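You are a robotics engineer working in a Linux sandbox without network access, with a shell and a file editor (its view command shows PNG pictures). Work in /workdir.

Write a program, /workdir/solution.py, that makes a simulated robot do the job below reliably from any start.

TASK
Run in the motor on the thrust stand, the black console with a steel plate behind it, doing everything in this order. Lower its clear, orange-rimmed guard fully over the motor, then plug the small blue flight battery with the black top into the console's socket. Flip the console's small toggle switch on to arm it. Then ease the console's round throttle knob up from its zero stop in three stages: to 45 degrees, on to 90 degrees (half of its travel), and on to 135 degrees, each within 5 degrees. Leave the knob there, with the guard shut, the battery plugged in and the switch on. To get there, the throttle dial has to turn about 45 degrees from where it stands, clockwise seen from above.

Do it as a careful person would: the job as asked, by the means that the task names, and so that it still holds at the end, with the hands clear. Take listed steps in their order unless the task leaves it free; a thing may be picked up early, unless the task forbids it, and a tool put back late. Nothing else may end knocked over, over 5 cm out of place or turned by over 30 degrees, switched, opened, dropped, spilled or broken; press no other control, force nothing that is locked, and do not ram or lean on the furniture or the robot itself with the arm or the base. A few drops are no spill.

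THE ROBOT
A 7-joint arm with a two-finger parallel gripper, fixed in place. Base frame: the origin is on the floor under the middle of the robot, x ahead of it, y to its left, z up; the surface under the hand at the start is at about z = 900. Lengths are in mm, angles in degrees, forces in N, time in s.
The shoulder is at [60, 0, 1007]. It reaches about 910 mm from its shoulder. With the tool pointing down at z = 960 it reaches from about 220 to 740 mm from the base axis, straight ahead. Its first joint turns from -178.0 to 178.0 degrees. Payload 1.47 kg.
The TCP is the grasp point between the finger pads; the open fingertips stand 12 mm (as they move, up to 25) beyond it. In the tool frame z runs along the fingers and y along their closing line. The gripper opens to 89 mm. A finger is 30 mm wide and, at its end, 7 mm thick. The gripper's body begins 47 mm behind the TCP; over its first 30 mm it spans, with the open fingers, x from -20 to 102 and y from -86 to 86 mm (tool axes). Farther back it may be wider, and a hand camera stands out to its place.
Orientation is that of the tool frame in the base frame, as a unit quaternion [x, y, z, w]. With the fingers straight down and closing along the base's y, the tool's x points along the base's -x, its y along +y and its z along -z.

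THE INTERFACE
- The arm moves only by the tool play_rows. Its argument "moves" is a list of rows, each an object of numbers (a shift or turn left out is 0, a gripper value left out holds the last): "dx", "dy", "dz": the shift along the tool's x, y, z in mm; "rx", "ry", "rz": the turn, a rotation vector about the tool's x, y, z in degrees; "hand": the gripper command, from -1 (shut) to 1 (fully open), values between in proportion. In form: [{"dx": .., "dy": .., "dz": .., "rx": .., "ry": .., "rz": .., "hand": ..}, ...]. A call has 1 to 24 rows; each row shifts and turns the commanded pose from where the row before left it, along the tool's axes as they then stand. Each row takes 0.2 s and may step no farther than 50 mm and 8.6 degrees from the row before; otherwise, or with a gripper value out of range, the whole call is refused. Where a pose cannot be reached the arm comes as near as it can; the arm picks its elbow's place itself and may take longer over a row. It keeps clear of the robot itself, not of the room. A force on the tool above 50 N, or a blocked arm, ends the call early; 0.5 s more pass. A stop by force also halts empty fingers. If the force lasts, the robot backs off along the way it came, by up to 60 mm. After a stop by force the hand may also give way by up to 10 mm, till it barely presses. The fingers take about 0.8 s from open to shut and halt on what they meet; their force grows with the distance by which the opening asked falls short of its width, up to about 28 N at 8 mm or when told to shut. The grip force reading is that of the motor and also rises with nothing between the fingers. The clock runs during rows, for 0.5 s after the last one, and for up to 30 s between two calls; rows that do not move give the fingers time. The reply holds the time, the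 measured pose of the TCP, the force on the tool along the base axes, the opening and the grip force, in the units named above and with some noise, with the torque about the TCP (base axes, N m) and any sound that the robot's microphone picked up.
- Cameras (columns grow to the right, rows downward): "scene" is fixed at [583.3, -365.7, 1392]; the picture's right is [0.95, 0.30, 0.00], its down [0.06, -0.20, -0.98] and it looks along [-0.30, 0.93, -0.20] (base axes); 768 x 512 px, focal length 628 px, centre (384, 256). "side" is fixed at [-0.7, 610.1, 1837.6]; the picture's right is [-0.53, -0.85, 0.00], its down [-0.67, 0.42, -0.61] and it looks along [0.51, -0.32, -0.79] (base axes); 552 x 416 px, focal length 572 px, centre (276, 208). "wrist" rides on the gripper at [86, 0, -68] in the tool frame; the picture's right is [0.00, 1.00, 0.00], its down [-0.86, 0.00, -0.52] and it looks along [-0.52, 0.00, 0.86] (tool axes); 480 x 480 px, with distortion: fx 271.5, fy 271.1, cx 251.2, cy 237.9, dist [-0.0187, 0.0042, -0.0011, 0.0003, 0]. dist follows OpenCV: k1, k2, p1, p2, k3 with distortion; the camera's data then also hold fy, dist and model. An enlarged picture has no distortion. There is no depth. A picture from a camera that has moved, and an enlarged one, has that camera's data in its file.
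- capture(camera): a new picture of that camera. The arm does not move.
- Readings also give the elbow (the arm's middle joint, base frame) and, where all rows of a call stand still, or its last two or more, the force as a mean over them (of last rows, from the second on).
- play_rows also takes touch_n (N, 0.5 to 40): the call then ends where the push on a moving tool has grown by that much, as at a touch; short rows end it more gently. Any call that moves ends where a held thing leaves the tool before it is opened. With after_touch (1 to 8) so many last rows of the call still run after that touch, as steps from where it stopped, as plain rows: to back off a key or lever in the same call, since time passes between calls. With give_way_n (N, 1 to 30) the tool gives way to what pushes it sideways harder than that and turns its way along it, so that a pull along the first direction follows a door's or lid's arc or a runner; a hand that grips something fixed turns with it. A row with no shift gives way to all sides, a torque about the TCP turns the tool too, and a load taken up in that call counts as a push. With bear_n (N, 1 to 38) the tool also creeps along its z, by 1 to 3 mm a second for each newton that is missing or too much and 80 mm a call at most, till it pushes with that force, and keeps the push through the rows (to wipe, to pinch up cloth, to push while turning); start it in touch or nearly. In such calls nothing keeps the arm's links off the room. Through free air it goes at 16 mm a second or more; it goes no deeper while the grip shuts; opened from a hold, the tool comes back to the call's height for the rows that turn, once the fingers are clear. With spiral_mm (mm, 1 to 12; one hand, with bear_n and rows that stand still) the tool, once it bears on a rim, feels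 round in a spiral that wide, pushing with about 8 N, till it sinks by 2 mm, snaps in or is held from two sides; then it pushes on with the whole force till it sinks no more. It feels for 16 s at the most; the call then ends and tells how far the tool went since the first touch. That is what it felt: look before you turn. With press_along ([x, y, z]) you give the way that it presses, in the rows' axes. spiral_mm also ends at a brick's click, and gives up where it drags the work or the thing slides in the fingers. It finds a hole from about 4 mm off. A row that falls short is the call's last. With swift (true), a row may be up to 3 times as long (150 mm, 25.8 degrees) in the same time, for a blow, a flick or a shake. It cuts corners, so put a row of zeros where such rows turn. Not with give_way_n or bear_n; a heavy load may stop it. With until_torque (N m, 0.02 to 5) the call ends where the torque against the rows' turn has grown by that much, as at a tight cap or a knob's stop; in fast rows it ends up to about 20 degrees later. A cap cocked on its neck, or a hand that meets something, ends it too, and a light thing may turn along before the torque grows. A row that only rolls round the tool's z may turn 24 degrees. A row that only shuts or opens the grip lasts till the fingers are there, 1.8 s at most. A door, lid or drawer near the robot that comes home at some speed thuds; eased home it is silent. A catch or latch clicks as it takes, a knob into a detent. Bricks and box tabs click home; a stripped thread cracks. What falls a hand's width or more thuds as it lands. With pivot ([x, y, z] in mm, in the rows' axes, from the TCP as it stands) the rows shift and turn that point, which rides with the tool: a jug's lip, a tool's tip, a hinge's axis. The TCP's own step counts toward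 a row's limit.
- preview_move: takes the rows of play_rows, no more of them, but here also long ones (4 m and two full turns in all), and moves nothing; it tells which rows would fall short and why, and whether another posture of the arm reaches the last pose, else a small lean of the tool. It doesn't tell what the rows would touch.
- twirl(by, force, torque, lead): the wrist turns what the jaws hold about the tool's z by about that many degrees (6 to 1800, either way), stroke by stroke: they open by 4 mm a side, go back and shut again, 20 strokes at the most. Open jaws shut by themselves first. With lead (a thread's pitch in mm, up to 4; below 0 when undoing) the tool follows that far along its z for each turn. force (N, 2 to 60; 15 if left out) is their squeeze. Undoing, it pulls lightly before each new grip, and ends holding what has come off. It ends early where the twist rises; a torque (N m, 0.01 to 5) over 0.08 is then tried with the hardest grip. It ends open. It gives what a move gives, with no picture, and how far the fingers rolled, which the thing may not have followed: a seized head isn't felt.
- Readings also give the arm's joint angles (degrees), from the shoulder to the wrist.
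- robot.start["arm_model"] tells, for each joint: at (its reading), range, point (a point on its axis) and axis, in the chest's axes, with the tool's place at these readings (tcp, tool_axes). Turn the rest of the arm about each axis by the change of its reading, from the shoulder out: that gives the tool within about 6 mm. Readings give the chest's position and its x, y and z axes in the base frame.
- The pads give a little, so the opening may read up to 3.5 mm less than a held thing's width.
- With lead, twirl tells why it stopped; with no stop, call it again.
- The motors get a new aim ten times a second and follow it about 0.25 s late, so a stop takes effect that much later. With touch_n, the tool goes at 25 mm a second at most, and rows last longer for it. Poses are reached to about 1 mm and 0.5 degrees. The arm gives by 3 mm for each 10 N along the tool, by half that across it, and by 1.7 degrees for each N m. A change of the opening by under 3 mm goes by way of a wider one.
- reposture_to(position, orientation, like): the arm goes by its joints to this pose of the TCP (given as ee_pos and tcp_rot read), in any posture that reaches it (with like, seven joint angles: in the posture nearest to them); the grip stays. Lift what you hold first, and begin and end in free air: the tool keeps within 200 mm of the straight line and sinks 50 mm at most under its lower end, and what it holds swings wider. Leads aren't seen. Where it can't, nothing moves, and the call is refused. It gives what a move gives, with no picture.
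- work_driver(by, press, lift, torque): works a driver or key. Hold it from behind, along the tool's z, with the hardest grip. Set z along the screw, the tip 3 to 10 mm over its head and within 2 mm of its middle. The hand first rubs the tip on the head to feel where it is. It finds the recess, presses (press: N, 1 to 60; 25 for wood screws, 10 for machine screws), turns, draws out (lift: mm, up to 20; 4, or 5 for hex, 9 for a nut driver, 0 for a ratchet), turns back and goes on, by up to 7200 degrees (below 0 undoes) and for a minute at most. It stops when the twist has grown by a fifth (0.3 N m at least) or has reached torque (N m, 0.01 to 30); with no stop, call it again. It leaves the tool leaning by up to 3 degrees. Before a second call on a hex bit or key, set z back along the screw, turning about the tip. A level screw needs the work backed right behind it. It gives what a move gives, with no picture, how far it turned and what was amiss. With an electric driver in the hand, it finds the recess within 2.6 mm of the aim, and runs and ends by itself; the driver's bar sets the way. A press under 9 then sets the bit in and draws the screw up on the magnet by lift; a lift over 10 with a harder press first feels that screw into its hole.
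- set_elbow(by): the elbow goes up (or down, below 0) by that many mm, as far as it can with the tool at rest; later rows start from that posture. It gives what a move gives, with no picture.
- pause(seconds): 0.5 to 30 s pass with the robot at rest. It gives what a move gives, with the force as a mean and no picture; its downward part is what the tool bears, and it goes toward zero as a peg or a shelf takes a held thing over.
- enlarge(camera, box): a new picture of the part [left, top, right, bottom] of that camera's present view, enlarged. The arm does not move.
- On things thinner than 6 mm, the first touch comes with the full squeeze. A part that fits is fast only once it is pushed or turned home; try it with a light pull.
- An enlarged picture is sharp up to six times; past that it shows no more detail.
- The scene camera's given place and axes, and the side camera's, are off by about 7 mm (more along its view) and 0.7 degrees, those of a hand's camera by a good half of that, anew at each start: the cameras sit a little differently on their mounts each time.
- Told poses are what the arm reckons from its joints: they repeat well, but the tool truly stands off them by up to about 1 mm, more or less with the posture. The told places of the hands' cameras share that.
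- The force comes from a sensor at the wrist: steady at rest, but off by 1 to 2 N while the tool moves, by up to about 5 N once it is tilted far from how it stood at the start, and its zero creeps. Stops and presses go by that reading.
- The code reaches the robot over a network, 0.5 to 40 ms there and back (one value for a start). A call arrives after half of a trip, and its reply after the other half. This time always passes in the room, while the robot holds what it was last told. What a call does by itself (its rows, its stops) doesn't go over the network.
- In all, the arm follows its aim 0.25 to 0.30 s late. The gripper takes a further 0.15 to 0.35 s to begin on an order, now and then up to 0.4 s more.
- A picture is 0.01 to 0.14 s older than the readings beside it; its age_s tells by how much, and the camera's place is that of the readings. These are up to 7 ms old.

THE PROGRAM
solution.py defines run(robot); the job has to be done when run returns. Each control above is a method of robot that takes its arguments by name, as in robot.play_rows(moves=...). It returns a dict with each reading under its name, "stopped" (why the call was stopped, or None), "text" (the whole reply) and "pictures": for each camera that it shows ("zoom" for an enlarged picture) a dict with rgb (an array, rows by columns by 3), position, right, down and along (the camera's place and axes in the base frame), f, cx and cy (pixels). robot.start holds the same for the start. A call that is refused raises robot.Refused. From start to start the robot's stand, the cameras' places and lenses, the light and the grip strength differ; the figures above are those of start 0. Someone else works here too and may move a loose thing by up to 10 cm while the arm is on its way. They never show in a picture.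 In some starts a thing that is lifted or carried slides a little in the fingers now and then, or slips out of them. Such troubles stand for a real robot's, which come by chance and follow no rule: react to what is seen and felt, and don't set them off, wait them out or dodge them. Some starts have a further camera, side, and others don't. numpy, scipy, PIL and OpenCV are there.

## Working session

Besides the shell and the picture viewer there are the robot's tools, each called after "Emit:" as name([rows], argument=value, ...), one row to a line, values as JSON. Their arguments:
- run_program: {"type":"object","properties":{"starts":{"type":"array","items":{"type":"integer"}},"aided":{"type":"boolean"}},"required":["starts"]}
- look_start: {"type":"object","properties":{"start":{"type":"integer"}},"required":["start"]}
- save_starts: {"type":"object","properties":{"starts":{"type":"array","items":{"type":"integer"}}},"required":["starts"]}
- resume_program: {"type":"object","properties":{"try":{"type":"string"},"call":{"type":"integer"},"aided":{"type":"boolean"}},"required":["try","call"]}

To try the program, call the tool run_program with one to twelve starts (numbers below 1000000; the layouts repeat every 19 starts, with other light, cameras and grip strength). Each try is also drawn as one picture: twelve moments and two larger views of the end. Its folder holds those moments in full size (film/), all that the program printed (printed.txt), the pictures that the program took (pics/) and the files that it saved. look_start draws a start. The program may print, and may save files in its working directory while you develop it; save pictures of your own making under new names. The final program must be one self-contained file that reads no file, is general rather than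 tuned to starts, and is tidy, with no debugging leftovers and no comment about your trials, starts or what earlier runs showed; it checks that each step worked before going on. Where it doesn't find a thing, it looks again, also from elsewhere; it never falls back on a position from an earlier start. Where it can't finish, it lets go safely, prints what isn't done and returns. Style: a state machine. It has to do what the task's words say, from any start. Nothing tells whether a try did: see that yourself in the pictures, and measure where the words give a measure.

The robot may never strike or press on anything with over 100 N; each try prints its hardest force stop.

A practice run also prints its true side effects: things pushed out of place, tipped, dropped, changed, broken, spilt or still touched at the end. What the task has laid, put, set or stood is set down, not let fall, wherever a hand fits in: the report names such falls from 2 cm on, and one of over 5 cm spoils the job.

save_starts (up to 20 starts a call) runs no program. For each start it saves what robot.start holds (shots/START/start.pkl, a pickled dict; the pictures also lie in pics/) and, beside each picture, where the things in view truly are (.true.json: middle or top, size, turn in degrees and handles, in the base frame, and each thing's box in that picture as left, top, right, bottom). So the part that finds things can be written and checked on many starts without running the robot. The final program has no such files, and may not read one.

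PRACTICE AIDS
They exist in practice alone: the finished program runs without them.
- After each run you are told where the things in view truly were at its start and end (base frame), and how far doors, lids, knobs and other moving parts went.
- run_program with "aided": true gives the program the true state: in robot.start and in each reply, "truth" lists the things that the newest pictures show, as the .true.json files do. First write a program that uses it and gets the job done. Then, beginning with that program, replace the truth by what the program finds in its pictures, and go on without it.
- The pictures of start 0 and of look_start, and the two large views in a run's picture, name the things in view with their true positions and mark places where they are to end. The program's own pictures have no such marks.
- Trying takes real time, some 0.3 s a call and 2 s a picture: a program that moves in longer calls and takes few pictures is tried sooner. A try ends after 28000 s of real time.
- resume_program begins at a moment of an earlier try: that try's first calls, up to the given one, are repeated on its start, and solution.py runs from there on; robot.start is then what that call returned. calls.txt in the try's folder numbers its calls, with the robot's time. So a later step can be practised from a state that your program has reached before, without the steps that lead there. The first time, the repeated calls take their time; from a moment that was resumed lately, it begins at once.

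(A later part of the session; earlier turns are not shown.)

View /workdir/v/side_0.jpg

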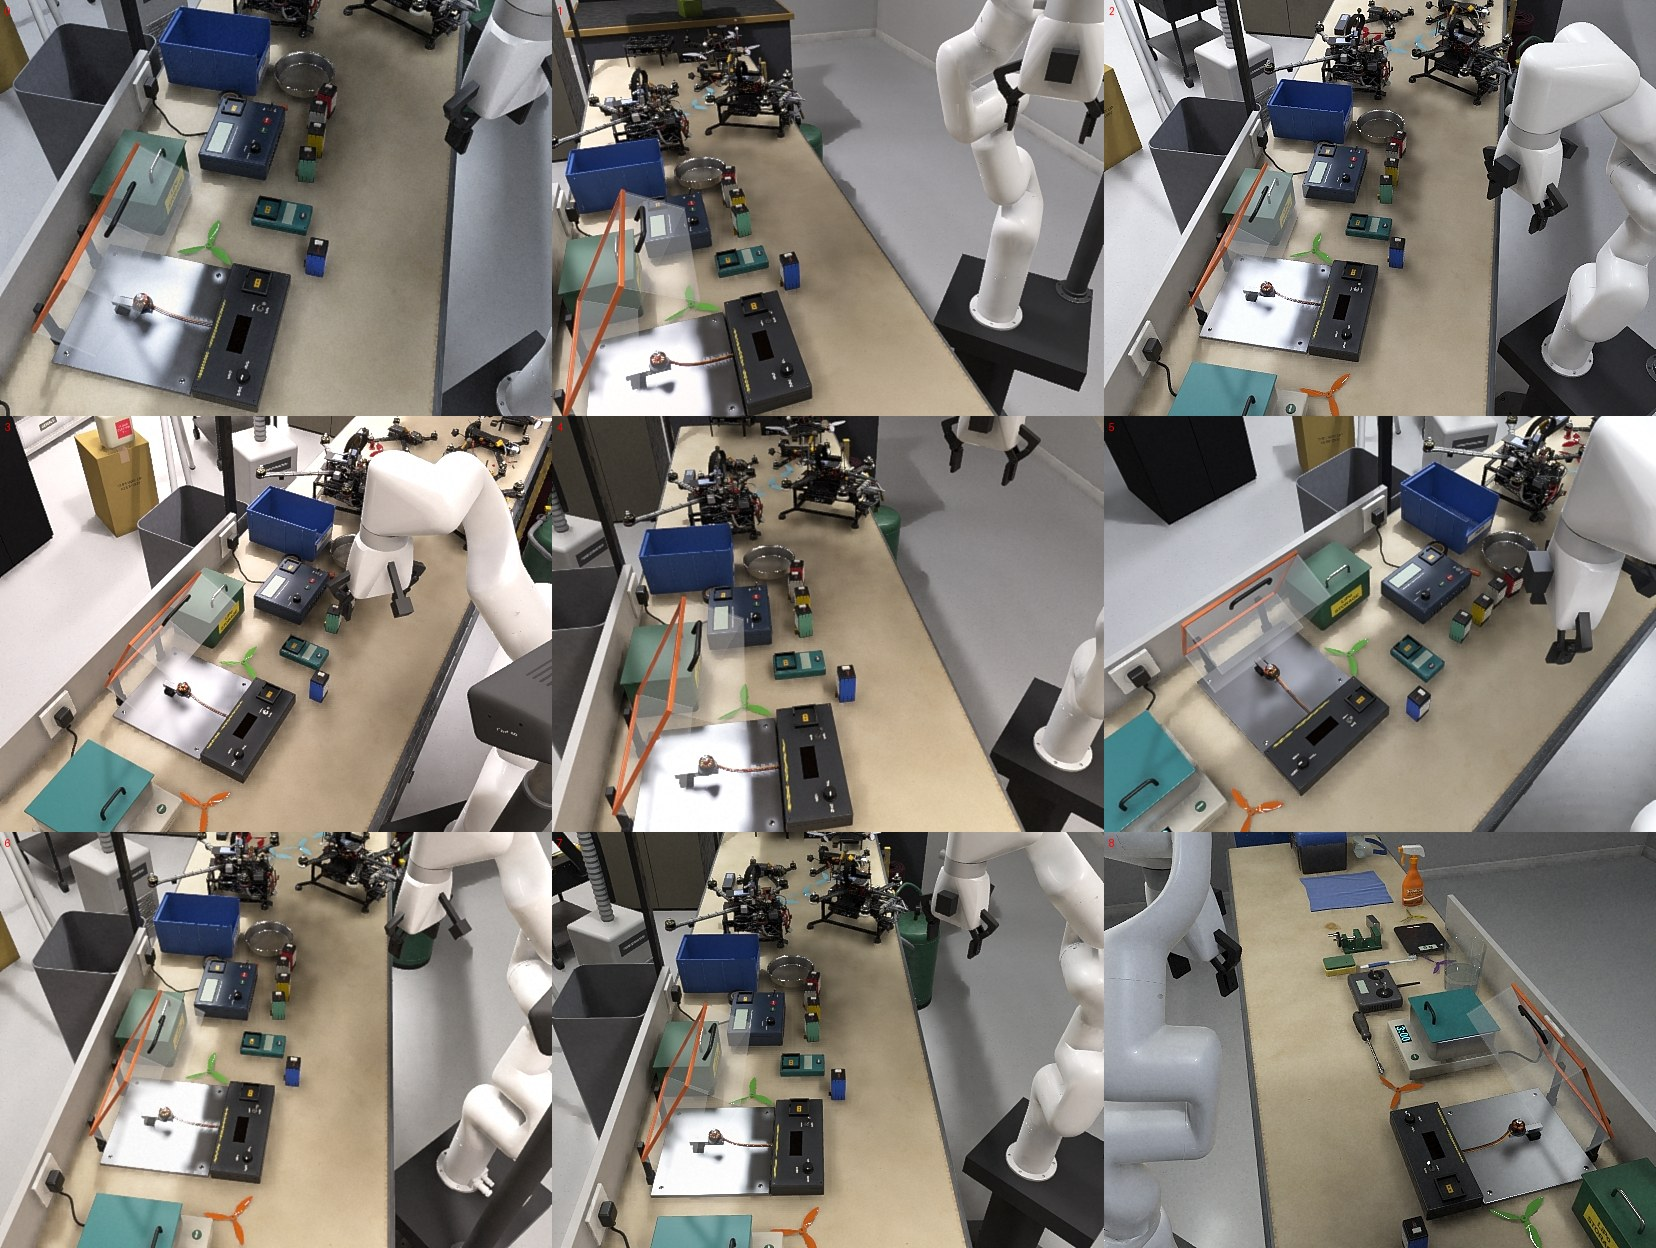

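View /workdir/v/scene_0.jpg

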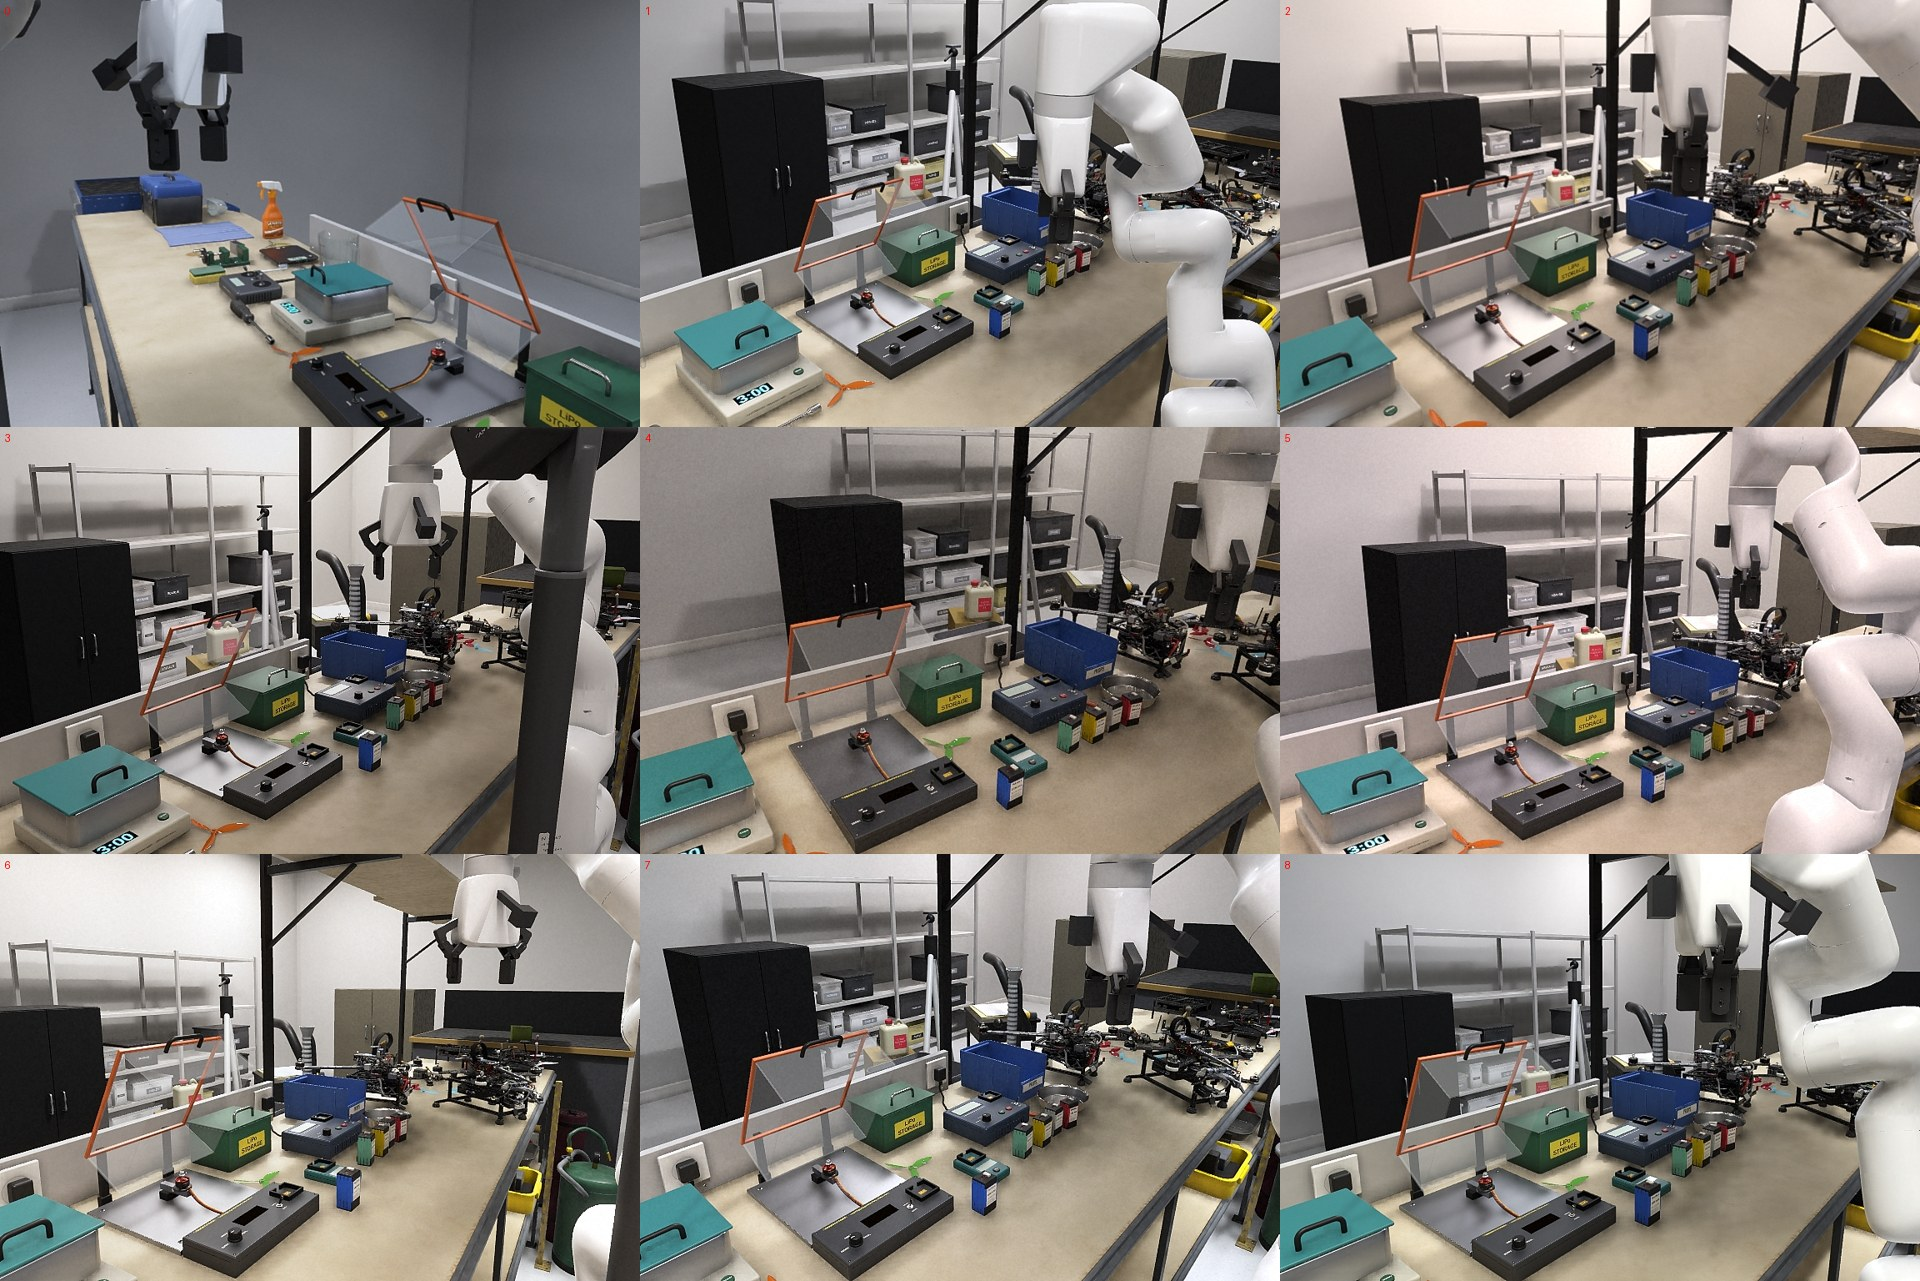

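View /workdir/v/wrist_0.jpg

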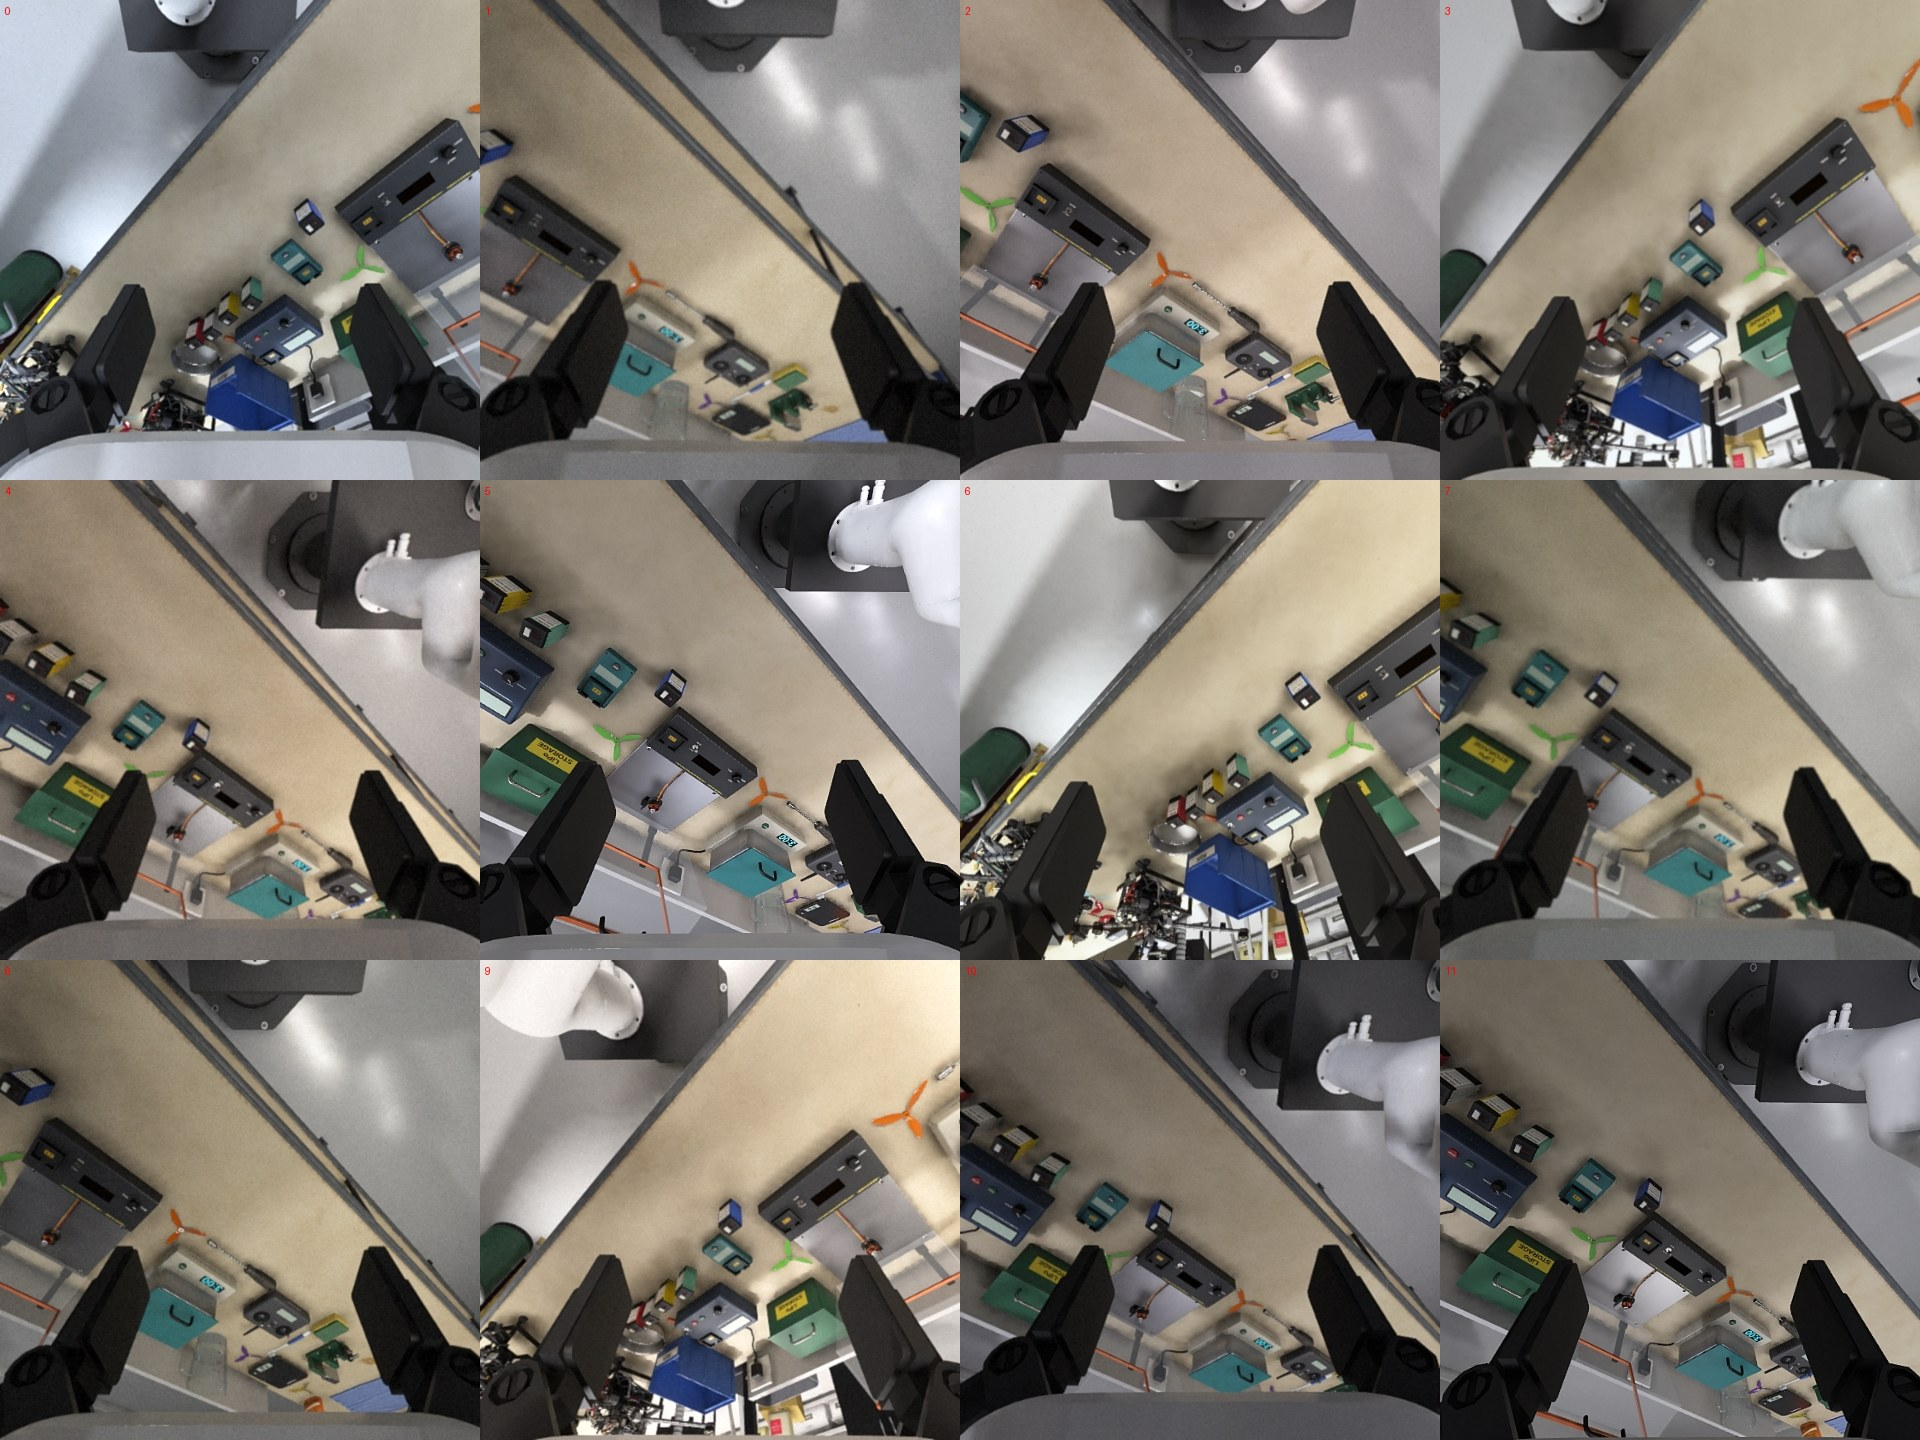

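Emit:
save_starts(starts=[19,20,21,22,23,24,25,26,27,28,29,30,31,32,33,34,35,36,37,38])

```text
shots/19: start.pkl, pics/000_scene.true.json, pics/000_wrist.true.json, pics/000_side.true.json
shots/20: start.pkl, pics/000_scene.true.json, pics/000_wrist.true.json, pics/000_side.true.json
shots/21: start.pkl, pics/000_scene.true.json, pics/000_wrist.true.json, pics/000_side.true.json
shots/22: start.pkl, pics/000_scene.true.json, pics/000_wrist.true.json, pics/000_side.true.json
shots/23: start.pkl, pics/000_scene.true.json, pics/000_wrist.true.json, pics/000_side.true.json
shots/24: start.pkl, pics/000_scene.true.json, pics/000_wrist.true.json, pics/000_side.true.json
shots/25: start.pkl, pics/000_scene.true.json, pics/000_wrist.true.json, pics/000_side.true.json
shots/26: start.pkl, pics/000_scene.true.json, pics/000_wrist.true.json, pics/000_side.true.json
shots/27: start.pkl, pics/000_scene.true.json, pics/000_wrist.true.json, pics/000_side.true.json
shots/28: start.pkl, pics/000_scene.true.json, pics/000_wrist.true.json, pics/000_side.true.json
shots/29: start.pkl, pics/000_scene.true.json, pics/000_wrist.true.json, pics/000_side.true.json
shots/30: start.pkl, pics/000_scene.true.json, pics/000_wrist.true.json, pics/000_side.true.json
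shots/31: start.pkl, pics/000_scene.true.json, pics/000_wrist.true.json, pics/000_side.true.json
shots/32: start.pkl, pics/000_scene.true.json, pics/000_wrist.true.json, pics/000_side.true.json
shots/33: start.pkl, pics/000_scene.true.json, pics/000_wrist.true.json, pics/000_side.true.json
shots/34: start.pkl, pics/000_scene.true.json, pics/000_wrist.true.json, pics/000_side.true.json
shots/35: start.pkl, pics/000_scene.true.json, pics/000_wrist.true.json, pics/000_side.true.json
shots/36: start.pkl, pics/000_scene.true.json, pics/000_wrist.true.json, pics/000_side.true.json
shots/37: start.pkl, pics/000_scene.true.json, pics/000_wrist.true.json, pics/000_side.true.json
shots/38: start.pkl, pics/000_scene.true.json, pics/000_wrist.true.json, pics/000_side.true.json
```

```bash
cd /workdir; python3 -c "
import pickle,json,glob,numpy as np
from scipy.spatial.transform import Rotation as R
np.set_printoptions(precision=2,suppress=True)
for s in range(39):
    d=pickle.load(open(f'shots/{s}/start.pkl','rb'))
    w=d['pictures']['wrist']; Rm=R.from_quat(d['tcp_rot']).as_matrix()
    th={}
    for f in glob.glob(f'shots/{s}/pics/*.true.json'):
        for t in json.load(open(f))['things']:
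            th.setdefault(t['name'],t)
    sc=d['pictures']['scene']
    print(s,Rm.T@(w['position']-d['ee_pos']),Rm.T@w['along'],w['f'],w['rgb'].shape[:2],'sc',sc['position'],sc['f'],'side' in d['pictures'],th['thrust stand']['centre'],th['thrust stand']['yaw'],th['propeller guard']['now'],th.get('flight battery',{}).get('centre'))
"
```

```text
0 [ 86.   -0.7 -68.2] [-0.52  0.    0.86] 271.5 (480, 480) sc [ 583.3 -365.7 1392. ] 627.6 True [494.0, 523.0, 923.0] -45.0 60.0 None
1 [ 86.9    0.67 -68.2 ] [-0.52  0.    0.86] 271.5 (480, 480) sc [ 466.3  771.7 1647.2] 703.4 True [629.0, -459.0, 923.0] -135.0 60.0 None
2 [ 86.84  -0.49 -68.23] [-0.52  0.    0.86] 271.5 (480, 480) sc [ 397.5  419.2 1474.5] 576.3 True [593.0, -423.0, 923.0] -135.0 60.0 None
3 [ 87.46  -0.35 -67.98] [-0.52  0.    0.86] 271.5 (480, 480) sc [-680.8  515.7 1496.6] 703.4 True [494.0, 523.0, 923.0] -45.0 60.0 [455.0, 243.0, 939.0]
4 [ 86.33   0.97 -68.13] [-0.52 -0.    0.86] 271.5 (480, 480) sc [ 308.9  349.4 1530.6] 591.8 True [629.0, -459.0, 923.0] -135.0 60.0 None
5 [ 86.4   -0.23 -68.  ] [-0.52 -0.    0.86] 271.5 (480, 480) sc [ 325.2  738.  1527.8] 703.4 True [593.0, -423.0, 923.0] -135.0 60.0 None
6 [ 87.4   -0.33 -67.8 ] [-0.52  0.    0.86] 271.5 (480, 480) sc [-360.1  513.3 1330.9] 553.7 True [494.0, 523.0, 923.0] -45.0 60.0 None
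7 [ 85.9   0.2 -68. ] [-0.52  0.    0.86] 271.5 (480, 480) sc [ 441.8  376.2 1492.2] 568.5 True [629.0, -459.0, 923.0] -135.0 60.0 None
8 [ 87.    -0.53 -68.  ] [-0.52 -0.    0.86] 271.5 (480, 480) sc [ 459.4  472.1 1387.8] 593.9 True [593.0, -423.0, 923.0] -135.0 60.0 None
9 [ 86.2   0.5 -68.1] [-0.52  0.    0.86] 271.5 (480, 480) sc [-358.2  478.2 1341.4] 556.7 True [494.0, 523.0, 923.0] -45.0 60.0 None
10 [ 85.9    0.14 -68.1 ] [-0.52  0.    0.86] 271.5 (480, 480) sc [ 412.4  378.4 1484.6] 563.5 True [629.0, -459.0, 923.0] -135.0 60.0 None
11 [ 86.     0.37 -68.3 ] [-0.52  0.    0.86] 271.5 (480, 480) sc [ 491.6  376.3 1480.1] 535.9 True [593.0, -423.0, 923.0] -135.0 60.0 None
12 [ 85.5  -0.8 -67.7] [-0.52  0.    0.85] 271.5 (480, 480) sc [ 348.2  706.9 1598.6] 703.4 True [629.0, -459.0, 923.0] -135.0 60.0 None
13 [ 85.9  -0.3 -68.4] [-0.52  0.    0.86] 271.5 (480, 480) sc [ 338.6  426.7 1340.1] 575.3 True [593.0, -423.0, 923.0] -135.0 60.0 [313.0, -384.0, 939.0]
14 [ 86.27   0.4  -66.77] [-0.51 -0.    0.86] 271.5 (480, 480) sc [ 612.6  721.5 1576.2] 703.4 True [593.0, -423.0, 923.0] -135.0 60.0 None
15 [ 85.9   -0.24 -68.1 ] [-0.52  0.    0.86] 271.5 (480, 480) sc [ 326.4  377.  1509.3] 568.9 True [593.0, -423.0, 923.0] -135.0 60.0 [313.0, -384.0, 939.0]
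16 [ 85.8  -0.4 -68. ] [-0.52 -0.    0.86] 271.5 (480, 480) sc [ 370.3  468.4 1488.5] 616.2 True [593.0, -423.0, 923.0] -135.0 60.0 None
17 [ 87.06  -0.5  -68.27] [-0.52  0.    0.86] 271.5 (480, 480) sc [-331.4 -463.2 1366.1] 641.5 True [593.0, -423.0, 923.0] -135.0 60.0 None
18 [ 86.4    0.67 -68.2 ] [-0.52 -0.    0.86] 271.5 (480, 480) sc [ 478.2  415.7 1410.1] 552.2 True [593.0, -423.0, 923.0] -135.0 60.0 [313.0, -384.0, 939.0]
19 [ 85.9   -0.87 -68.1 ] [-0.52 -0.    0.86] 271.5 (480, 480) sc [-392.7  551.1 1450.7] 598.3 True [494.0, 523.0, 923.0] -45.0 60.0 None
20 [ 86.22   0.84 -68.75] [-0.52  0.    0.86] 271.5 (480, 480) sc [ 603.6  441.5 1444.7] 597.9 True [629.0, -459.0, 923.0] -135.0 60.0 None
21 [ 85.96   0.77 -68.07] [-0.52 -0.    0.86] 271.5 (480, 480) sc [ 640.2  423.4 1339.7] 557.4 True [593.0, -423.0, 923.0] -135.0 60.0 None
22 [ 87.6    0.28 -68.1 ] [-0.52 -0.    0.86] 271.5 (480, 480) sc [-356.1  495.9 1337.7] 555.3 True [494.0, 523.0, 923.0] -45.0 60.0 None
23 [ 87.2   0.4 -68.2] [-0.52 -0.    0.86] 271.5 (480, 480) sc [ 474.5  430.3 1497.6] 607.4 True [629.0, -459.0, 923.0] -135.0 60.0 None
24 [ 87.1   -0.83 -68.1 ] [-0.52 -0.    0.86] 271.5 (480, 480) sc [ 470.1  406.9 1407. ] 544.2 True [593.0, -423.0, 923.0] -135.0 60.0 None
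25 [ 87.6    0.68 -68.1 ] [-0.52  0.    0.86] 271.5 (480, 480) sc [1011.2  -52.1 1513.1] 642.9 True [494.0, 523.0, 923.0] -45.0 60.0 None
26 [ 86.4   -0.32 -68.  ] [-0.52 -0.    0.86] 271.5 (480, 480) sc [ 614.9  421.  1445.8] 584.9 True [629.0, -459.0, 923.0] -135.0 60.0 None
27 [ 86.76  -1.   -68.07] [-0.52  0.    0.86] 271.5 (480, 480) sc [ 480.6  404.3 1476.1] 559.7 True [593.0, -423.0, 923.0] -135.0 60.0 None
28 [ 85.5   0.7 -66.8] [-0.52 -0.    0.86] 271.5 (480, 480) sc [-342.1  453.5 1474.4] 564.4 True [494.0, 523.0, 923.0] -45.0 60.0 None
29 [ 87.06   0.86 -68.08] [-0.52  0.    0.86] 271.5 (480, 480) sc [ 547.6  743.8 1454.2] 703.4 True [629.0, -459.0, 923.0] -135.0 60.0 None
30 [ 87.2   0.5 -68.1] [-0.52  0.    0.86] 271.5 (480, 480) sc [ 514.4 1093.3 1756.7] 703.4 True [593.0, -423.0, 923.0] -135.0 60.0 None
31 [ 87.13   0.74 -67.93] [-0.52 -0.    0.86] 271.5 (480, 480) sc [ 597.9  378.3 1419.8] 546.7 True [629.0, -459.0, 923.0] -135.0 60.0 None
32 [ 86.1   -0.86 -68.4 ] [-0.51 -0.    0.86] 271.5 (480, 480) sc [ 423.   387.1 1476.1] 541.7 True [593.0, -423.0, 923.0] -135.0 60.0 None
33 [ 86.77  -0.86 -68.05] [-0.52  0.    0.86] 271.5 (480, 480) sc [ 294.1  755.4 1644.1] 703.4 True [593.0, -423.0, 923.0] -135.0 60.0 None
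34 [ 85.5   0.1 -68.2] [-0.52 -0.    0.86] 271.5 (480, 480) sc [ 602.8  411.  1373.7] 547.6 True [593.0, -423.0, 923.0] -135.0 60.0 [313.0, -384.0, 939.0]
35 [ 86.    -0.16 -68.  ] [-0.52 -0.    0.86] 271.5 (480, 480) sc [ 588.1  432.2 1340.6] 560.2 True [593.0, -423.0, 923.0] -135.0 60.0 None
36 [ 85.7    0.47 -68.2 ] [-0.52  0.    0.85] 271.5 (480, 480) sc [ 481.2  518.7 1339.2] 624.4 True [593.0, -423.0, 923.0] -135.0 60.0 None
37 [ 87.   -0.5 -68.4] [-0.52  0.    0.86] 271.5 (480, 480) sc [ 372.8 1112.2 1703.9] 703.4 True [593.0, -423.0, 923.0] -135.0 60.0 None
38 [ 86.96  -0.9  -68.37] [-0.52 -0.    0.86] 271.5 (480, 480) sc [ 498.6 -400.6 1395.3] 643.8 True [494.0, 523.0, 923.0] -45.0 60.0 [455.0, 243.0, 939.0]
```

```bash
cd /workdir; mkdir -p dev; cat > dev/base.py <<'EOF'
import numpy as np, pickle, json
from scipy.spatial.transform import Rotation as Rot
np.set_printoptions(precision=2, suppress=True)

def rz(a): return Rot.from_euler('z', a, degrees=True).as_matrix()

class Arm:
    def __init__(s, robot):
        s.r = robot; s.last = robot.start; s.n = 0
    @property
    def pos(s): return np.array(s.last['ee_pos'], float)
    @property
    def rot(s): return Rot.from_quat(s.last['tcp_rot']).as_matrix()
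    def rows(s, poses, hand=None, step=45., turn=8.):
        p, R = s.pos, s.rot; out = []
        for q, S in poses:
            rv = Rot.from_matrix(R.T @ S).as_rotvec(degrees=True)
            n = int(max(1, np.ceil(np.linalg.norm(q - p) / step), np.ceil(np.linalg.norm(rv) / turn)))
            for i in range(n):
                Ri = R @ Rot.from_rotvec(rv * i / n, degrees=True).as_matrix()
                d = Ri.T @ (q - p) / n
                row = dict(zip(('dx', 'dy', 'dz', 'rx', 'ry', 'rz'), map(float, [*d, *(rv / n)])))
                if hand is not None: row['hand'] = hand
                out.append(row)
            p, R = q, S
        return out
    def play(s, rows, **k):
        for i in range(0, len(rows), 24):
            s.last = s.r.play_rows(moves=rows[i:i + 24], **k)
            if s.last['stopped']:
                print('STOP', s.last['stopped']); break
        return s.last
    def go(s, p, R=None, hand=None, step=45., turn=8., **k):
        R = s.rot if R is None else R
        s.play(s.rows([(np.array(p, float), R)], hand, step, turn), **k)
        print('go err', s.pos - p, Rot.from_matrix(s.rot.T @ R).as_rotvec(degrees=True), 'F', s.last['ft_force'], 'w', s.last['width'], 'j', s.last['joint angles'])
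        return s.last
    def save(s, name, reply):
        d = {k: reply[k] for k in reply if k != 'arm_model'}
        d.setdefault('ee_pos', s.last['ee_pos']); d.setdefault('tcp_rot', s.last['tcp_rot'])
        pickle.dump(d, open(name + '.pkl', 'wb'))

def truth(robot):
    t = robot.start['truth']
    t = t['things'] if isinstance(t, dict) else t
    return {x['name']: x for x in t}

def tool(Rs, spin=0., pitch=0.):
    """tool down, x toward the operator, spun about vertical; pitch tips z away from the operator"""
    R0 = np.array([[0, -1, 0], [-1, 0, 0], [0, 0, -1.]])
    return Rs @ Rot.from_euler('x', pitch, degrees=True).as_matrix() @ rz(spin) @ R0
EOF
cat dev/base.py > solution.py; cat >> solution.py <<'EOF'

def run(robot):
    a = Arm(robot); T = truth(robot); print(T)
    st = T['thrust stand']; Rs = rz(st['yaw']); o = np.array([*st['centre'][:2], 900.])
    W = lambda *p: o + Rs @ np.array(p, float)
    def shot(n, boxes=()):
        r = robot.capture(camera='wrist'); a.save(n, r)
        if n == 'a': print(r['text'], r.keys())
        for i, b in enumerate(boxes):
            r = robot.enlarge(camera='wrist', box=b); a.save(f'{n}_z{i}', r)
            if n == 'a': print(r['text'], {k: (v if k != 'rgb' else v.shape) for k, v in r['pictures']['zoom'].items()})
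    r = a.go(W(40, -220, 330), tool(Rs)); print(r['text'], r.keys(), list(r.get('pictures', {})))
    shot('a', [[120, 80, 380, 340]])
    a.go(W(0, -180, 170), tool(Rs)); shot('b', [[100, 100, 260, 260], [240, 100, 400, 260]])
    a.go(W(85, -170, 130), tool(Rs)); shot('c', [[140, 100, 380, 340]])
    a.go(W(85, -170, 170), tool(Rs))
    a.go(W(170, -230, 160), tool(Rs)); shot('d', [[170, 140, 330, 300]])
    a.go(W(0, -200, 330), tool(Rs, 0, 40)); shot('e', [[100, 60, 400, 360]])
    a.go(W(0, -120, 400), tool(Rs, 0, 40)); shot('f', [[100, 60, 400, 360]])
    r = robot.enlarge(camera='scene', box=[100, 200, 420, 480]); a.save('g', r)
EOF
```

```text
(no output)
```

Emit:
run_program(starts=[2], aided=true)

```text
start 2: the program ran to its end; ended at 11 s after 21 calls; force stops 0; side effects: none; picture: runs/003_start2/film.png
truly, at the start (base frame, mm): propeller guard middle [652.0, -482.0, 1110.0], turned to 60.0 degrees (shut 0.0, open 100.0); thrust stand middle [593.0, -423.0, 923.0], turned -135.0 degrees; arming switch middle [453.0, -343.0, 951.0], turned to -0.0 degrees (shut 0.0, open 40.0); throttle dial middle [543.0, -253.0, 944.0], turned to 0.0 degrees (shut 0.0, open 180.0)
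truly, at the end (base frame, mm): propeller guard middle [652.0, -482.0, 1110.0], turned to 60.0 degrees (shut 0.0, open 100.0); thrust stand middle [593.0, -423.0, 923.0], turned -135.0 degrees; arming switch middle [453.0, -343.0, 951.0], turned to -0.0 degrees (shut 0.0, open 40.0); throttle dial middle [543.0, -253.0, 944.0], turned to 0.0 degrees (shut 0.0, open 180.0); propeller nut middle [629.0, -459.0, 971.0], turned -135.0 degrees; thrust stand motor middle [629.0, -459.0, 954.0], turned to -0.0 degrees (shut 0.0, open 360.0); flight battery middle [313.0, -384.0, 939.0], turned -135.0 degrees; small anticlockwise propeller middle [454.0, -545.0, 904.0], turned -135.0 degrees; small anticlockwise propeller middle [651.0, -183.0, 904.0], turned -45.0 degrees
truly, parts that move: propeller guard turns from 0 (shut) to 100 (open) degrees: 60 at the start, 60 to 60 on the way, 60 at the end; arming switch turns from 0 (shut) to 40 (open) degrees: -0 at the start, -0 to -0 on the way, -0 at the end; throttle dial turns from 0 (shut) to 180 (open) degrees: 0 at the start, 0 to 0 on the way, 0 at the end; cell tester button slides from 0 (shut) to 2 (open) mm: -0 at the start, -0 to -0 on the way, -0 at the end; thrust stand motor turns from 0 (shut) to 360 (open) degrees: -0 at the start, -0 to -0 on the way, -0 at the end; ultrasonic bath start button slides from 0 (shut) to 2 (open) mm: -0 at the start, -0 to -0 on the way, -0 at the end; ultrasonic bath lid turns from 0 (shut) to 100 (open) degrees: -0 at the start, -0 to -0 on the way, -0 at the end; battery tin lid turns from 0 (shut) to 105 (open) degrees: -0 at the start, -0 to -0 on the way, -0 at the end
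[0.0, 100.0]}, 'thrust stand': {'name': 'thrust stand', 'centre': [593.0, -423.0, 923.0], 'size': [250.0, 380.0, 47.0], 'yaw': -135.0, 'tilt': 0, 'foot_top_z': [900.0, 947.0]}, 'arming switch': {'name': 'arming switch', 'centre': [453.0, -343.0, 951.0], 'handles': [[452.0, -341.0, 956.0]], 'moves': 'turns', 'axis': [0.71, 0.71, 0.0], 'pivot': [456.0, -346.0, 939.0], 'now': -0.0, 'shut_open': [0.0, 40.0]}, 'throttle dial': {'name': 'throttle dial', 'centre': [543.0, -253.0, 944.0], 'handles': [[543.0, -253.0, 946.0]], 'moves': 'turns', 'axis': [0.0, 0.0, -1.0], 'pivot': [543.0, -253.0, 936.0], 'now': 0.0, 'shut_open': [0.0, 180.0]}}
go err [-0.05 -0.18 -0.3 ] [ 0.11 -0.04  0.23] F [0.3, 0.5, -0.4] w 88.8 j [-159.8, -19.7, 96.2, 64.3, 21.2, 112.2, 169.9]
time_s: 2.6
ee_pos: [409.1, -295.9, 1229.7]
tcp_rot: [0.381, 0.925, 0.001, 0.0]
ft_force: [0.3, 0.5, -0.4]
torque: [-0.08, 0.03, 0.0]
width: 88.8
gripper_force: 0.1
joint angles: [-159.8, -19.7, 96.2, 64.3, 21.2, 112.2, 169.9]
elbow: [175.9, -13.0, 1281.0]
joints allow a turn about the tool's z of: [20.0, -350.0]
chest position: [0.1, -0.0, 1007.0]
chest axes: [[1.0, -0.0001, -0.0001], [0.0001, 1.0, 0.0], [0.0001, 0.0, 1.0]] dict_keys(['stopped', 'text', 'time_s', 'ee_pos', 'tcp_rot', 'ft_force', 'torque', 'width', 'gripper_force', 'joint angles', 'elbow', "joints allow a turn about the tool's z of", 'chest position', 'chest axes', 'truth', 'pictures']) []
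taken dict_keys(['stopped', 'text', 'taken', 'truth', 'pictures'])
1.83 times; it has an f, cx and cy of its own {'position': array([ 347.8, -235.4, 1297.5]), 'right': array([0.7 , 0.71, 0.  ]), 'down': array([ 0.61, -0.6 ,  0.52]), 'along': array([ 0.37, -0.36, -0.86]), 'f': 496.5, 'cx': 242.3, 'cy': 291.2, 'age_s': 0.11, 'rgb': (480, 480, 3)}
go err [-0.92  0.12  0.1 ] [-0.26 -0.02 -0.18] F [0.3, 0.3, 0.1] w 88.8 j [-145.3, -32.6, 86.7, 92.9, 32.3, 89.3, 165.6]
go err [ 0.41 -0.9   0.2 ] [ 0.11 -0.04 -0.13] F [0.1, 0.1, -0.1] w 88.8 j [-155.3, -32.1, 90.5, 98.2, 32.5, 82.9, 155.9]
go err [ 0.01  1.1  -0.1 ] [ 0.04  0.11 -0.13] F [0.0, 0.4, -0.2] w 88.8 j [-156.0, -30.8, 89.1, 92.3, 30.9, 88.5, 157.1]
go err [-0.46 -0.63 -0.7 ] [ 0.26  0.02 -0.03] F [0.1, 0.3, -0.3] w 88.8 j [-145.4, -26.5, 72.9, 105.7, 25.6, 83.5, 147.5]
go err [0.92 0.48 0.5 ] [0.03 0.07 0.43] F [0.2, 0.7, 0.3] w 88.8 j [-115.4, -51.5, 46.0, 111.0, 53.4, 70.3, 153.2]
go err [-0.35 -0.55 -0.2 ] [-0.05 -0.25 -0.15] F [0.0, 0.0, 0.0] w 88.8 j [-135.7, -35.7, 63.5, 82.4, 46.2, 73.6, 162.5]
```

```bash
cd /workdir; ls runs/003_start2 runs/003_start2/pics; cat runs/003_start2/calls.txt | cut -c1-150 | head -8; cat > dev/sheet.py <<'EOF'
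import sys, glob
from PIL import Image, ImageDraw
def sheet(files, out, nx=3, size=None):
    ims=[Image.open(f).convert('RGB') for f in files]
    w=size or max(i.width for i in ims)
    ims=[i.resize((w,int(i.height*w/i.width)),Image.LANCZOS) for i in ims]
    h=max(i.height for i in ims)
    im=Image.new('RGB',(w*nx,h*((len(ims)+nx-1)//nx)))
    for k,a in enumerate(ims):
        ImageDraw.Draw(a).text((4,4),'/'.join(files[k].split('/')[-3:]),fill=(255,0,0))
        im.paste(a,((k%nx)*w,(k//nx)*h))
    im.save(out,quality=90)
if __name__=='__main__':
    sheet(sys.argv[4:],sys.argv[1],int(sys.argv[2]),int(sys.argv[3]))
EOF
python3 dev/sheet.py v/a.jpg 4 480 $(ls runs/003_start2/pics/*.png | grep -v 000_)
```

```text
runs/003_start2:
a.pkl
a_z0.pkl
b.pkl
b_z0.pkl
b_z1.pkl
c.pkl
c_z0.pkl
calls.txt
d.pkl
d_z0.pkl
e.pkl
e_z0.pkl
f.pkl
f_z0.pkl
film
film.png
g.pkl
pics
printed.txt
solution.py

runs/003_start2/pics:
000_scene.json
000_scene.png
000_side.json
000_side.png
000_wrist.json
000_wrist.png
002_wrist.json
002_wrist.png
003_zoom.json
003_zoom.png
005_wrist.json
005_wrist.png
006_zoom.json
006_zoom.png
007_zoom.json
007_zoom.png
010_wrist.json
010_wrist.png
011_zoom.json
011_zoom.png
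014_wrist.json
014_wrist.png
015_zoom.json
015_zoom.png
017_wrist.json
017_wrist.png
018_zoom.json
018_zoom.png
021_wrist.json
021_wrist.png
022_zoom.json
022_zoom.png
023_zoom.json
023_zoom.png
1 2.6 s play_rows
2 2.6 s capture
3 2.6 s enlarge
4 4.2 s play_rows
5 4.2 s capture
6 4.2 s enlarge
7 4.2 s enlarge
8 5.7 s play_rows
```

View /workdir/v/a.jpg

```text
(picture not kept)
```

```bash
cd /workdir; cat >> dev/base.py <<'EOF'

CAM = np.array([86., 0, -68]); LOOK = np.array([-np.sin(np.radians(21)), 0, np.cos(np.radians(21))])
def view_pos(T, R, d): return T - R @ (LOOK * d + CAM)
def proj(pic, P):
    q = (np.atleast_2d(P) - pic['position']) @ np.array([pic['right'], pic['down'], pic['along']]).T
    return q[:, :2] / q[:, 2:] * pic['f'] + [pic['cx'], pic['cy']]
def box_for(pic, P, m=8):
    u = proj(pic, P); c = (u.max(0) + u.min(0)) / 2; h = max(40, (u.max(0) - u.min(0)).max() / 2 + m)
    H, Wd = pic['rgb'].shape[:2]; h = min(h, H / 2); c = np.clip(c, h, [Wd - h, H - h])
    return [int(c[0] - h), int(c[1] - h), int(c[0] - h) + int(2 * h), int(c[1] - h) + int(2 * h)]
def repose(a, p, R):
    az = np.degrees(np.arctan2(p[1], p[0] - 60)); psi = np.degrees(np.arctan2(R[1, 0], R[0, 0]))
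    a.last = a.r.reposture_to(position=list(map(float, p)), orientation=list(map(float, Rot.from_matrix(R).as_quat())), like=[az, 0, 0, 70, 0, 110, (az - psi + 180) % 360 - 180])
    print('repose', a.last['time_s'], a.pos - p, a.last['joint angles'], a.last['stopped'])
EOF
cat dev/base.py > solution.py; cat >> solution.py <<'EOF'

def run(robot):
    a = Arm(robot); T = truth(robot)
    st = T['thrust stand']; Rs = rz(st['yaw']); o = np.array([*st['centre'][:2], 900.])
    W = lambda *p: o + Rs @ np.array(p, float)
    def shot(n, sets=(), cam='wrist'):
        r = robot.capture(camera=cam); a.save(n, r)
        for i, P in enumerate(sets):
            z = robot.enlarge(camera=cam, box=box_for(r['pictures'][cam], np.array(P))); a.save(f'{n}_z{i}', z)
    B = lambda x0, x1, y0, y1, z0, z1: [W(x, y, z) for x in (x0, x1) for y in (y0, y1) for z in (z0, z1)]
    con = B(-125, 125, -190, -85, 36, 36); sock = B(30, 125, -190, -100, 36, 50); dial = B(-125, -45, -190, -120, 36, 52)
    bat = B(145, 195, -250, -200, 0, 80)
    repose(a, W(60, -340, 420), tool(Rs, -90)); shot('over')
    for i, (spin, pitch) in enumerate([(-30, 20), (-90, 45), (-135, 25), (-180, 25), (-240, 25), (-300, 20)]):
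        R = tool(Rs, spin, pitch); a.go(view_pos(W(0, -140, 36), R, 310), R); shot(f'con{i}', [con, sock, dial])
    for i, spin in enumerate([-270, -180, -90]):
        R = tool(Rs, spin, -10 if spin == -180 else 0); a.go(view_pos(W(170, -226, 40), R, 230), R); shot(f'bat{i}', [bat])
    R = tool(Rs, -30, 0); p = W(0, -280, 200); a.go(p, R)
    g = [p + np.array([x, y, z]) for x in (-80, 80) for y in (-80, 80) for z in (-30, 150)]
    for i, h in enumerate([1, 0, -1]):
        a.play([{'hand': h}] * 6); print(h, a.last['width'], a.last['gripper_force']); shot(f'grip{i}', [g], 'scene'); shot(f'gripw{i}')
EOF
```

```text
(no output)
```

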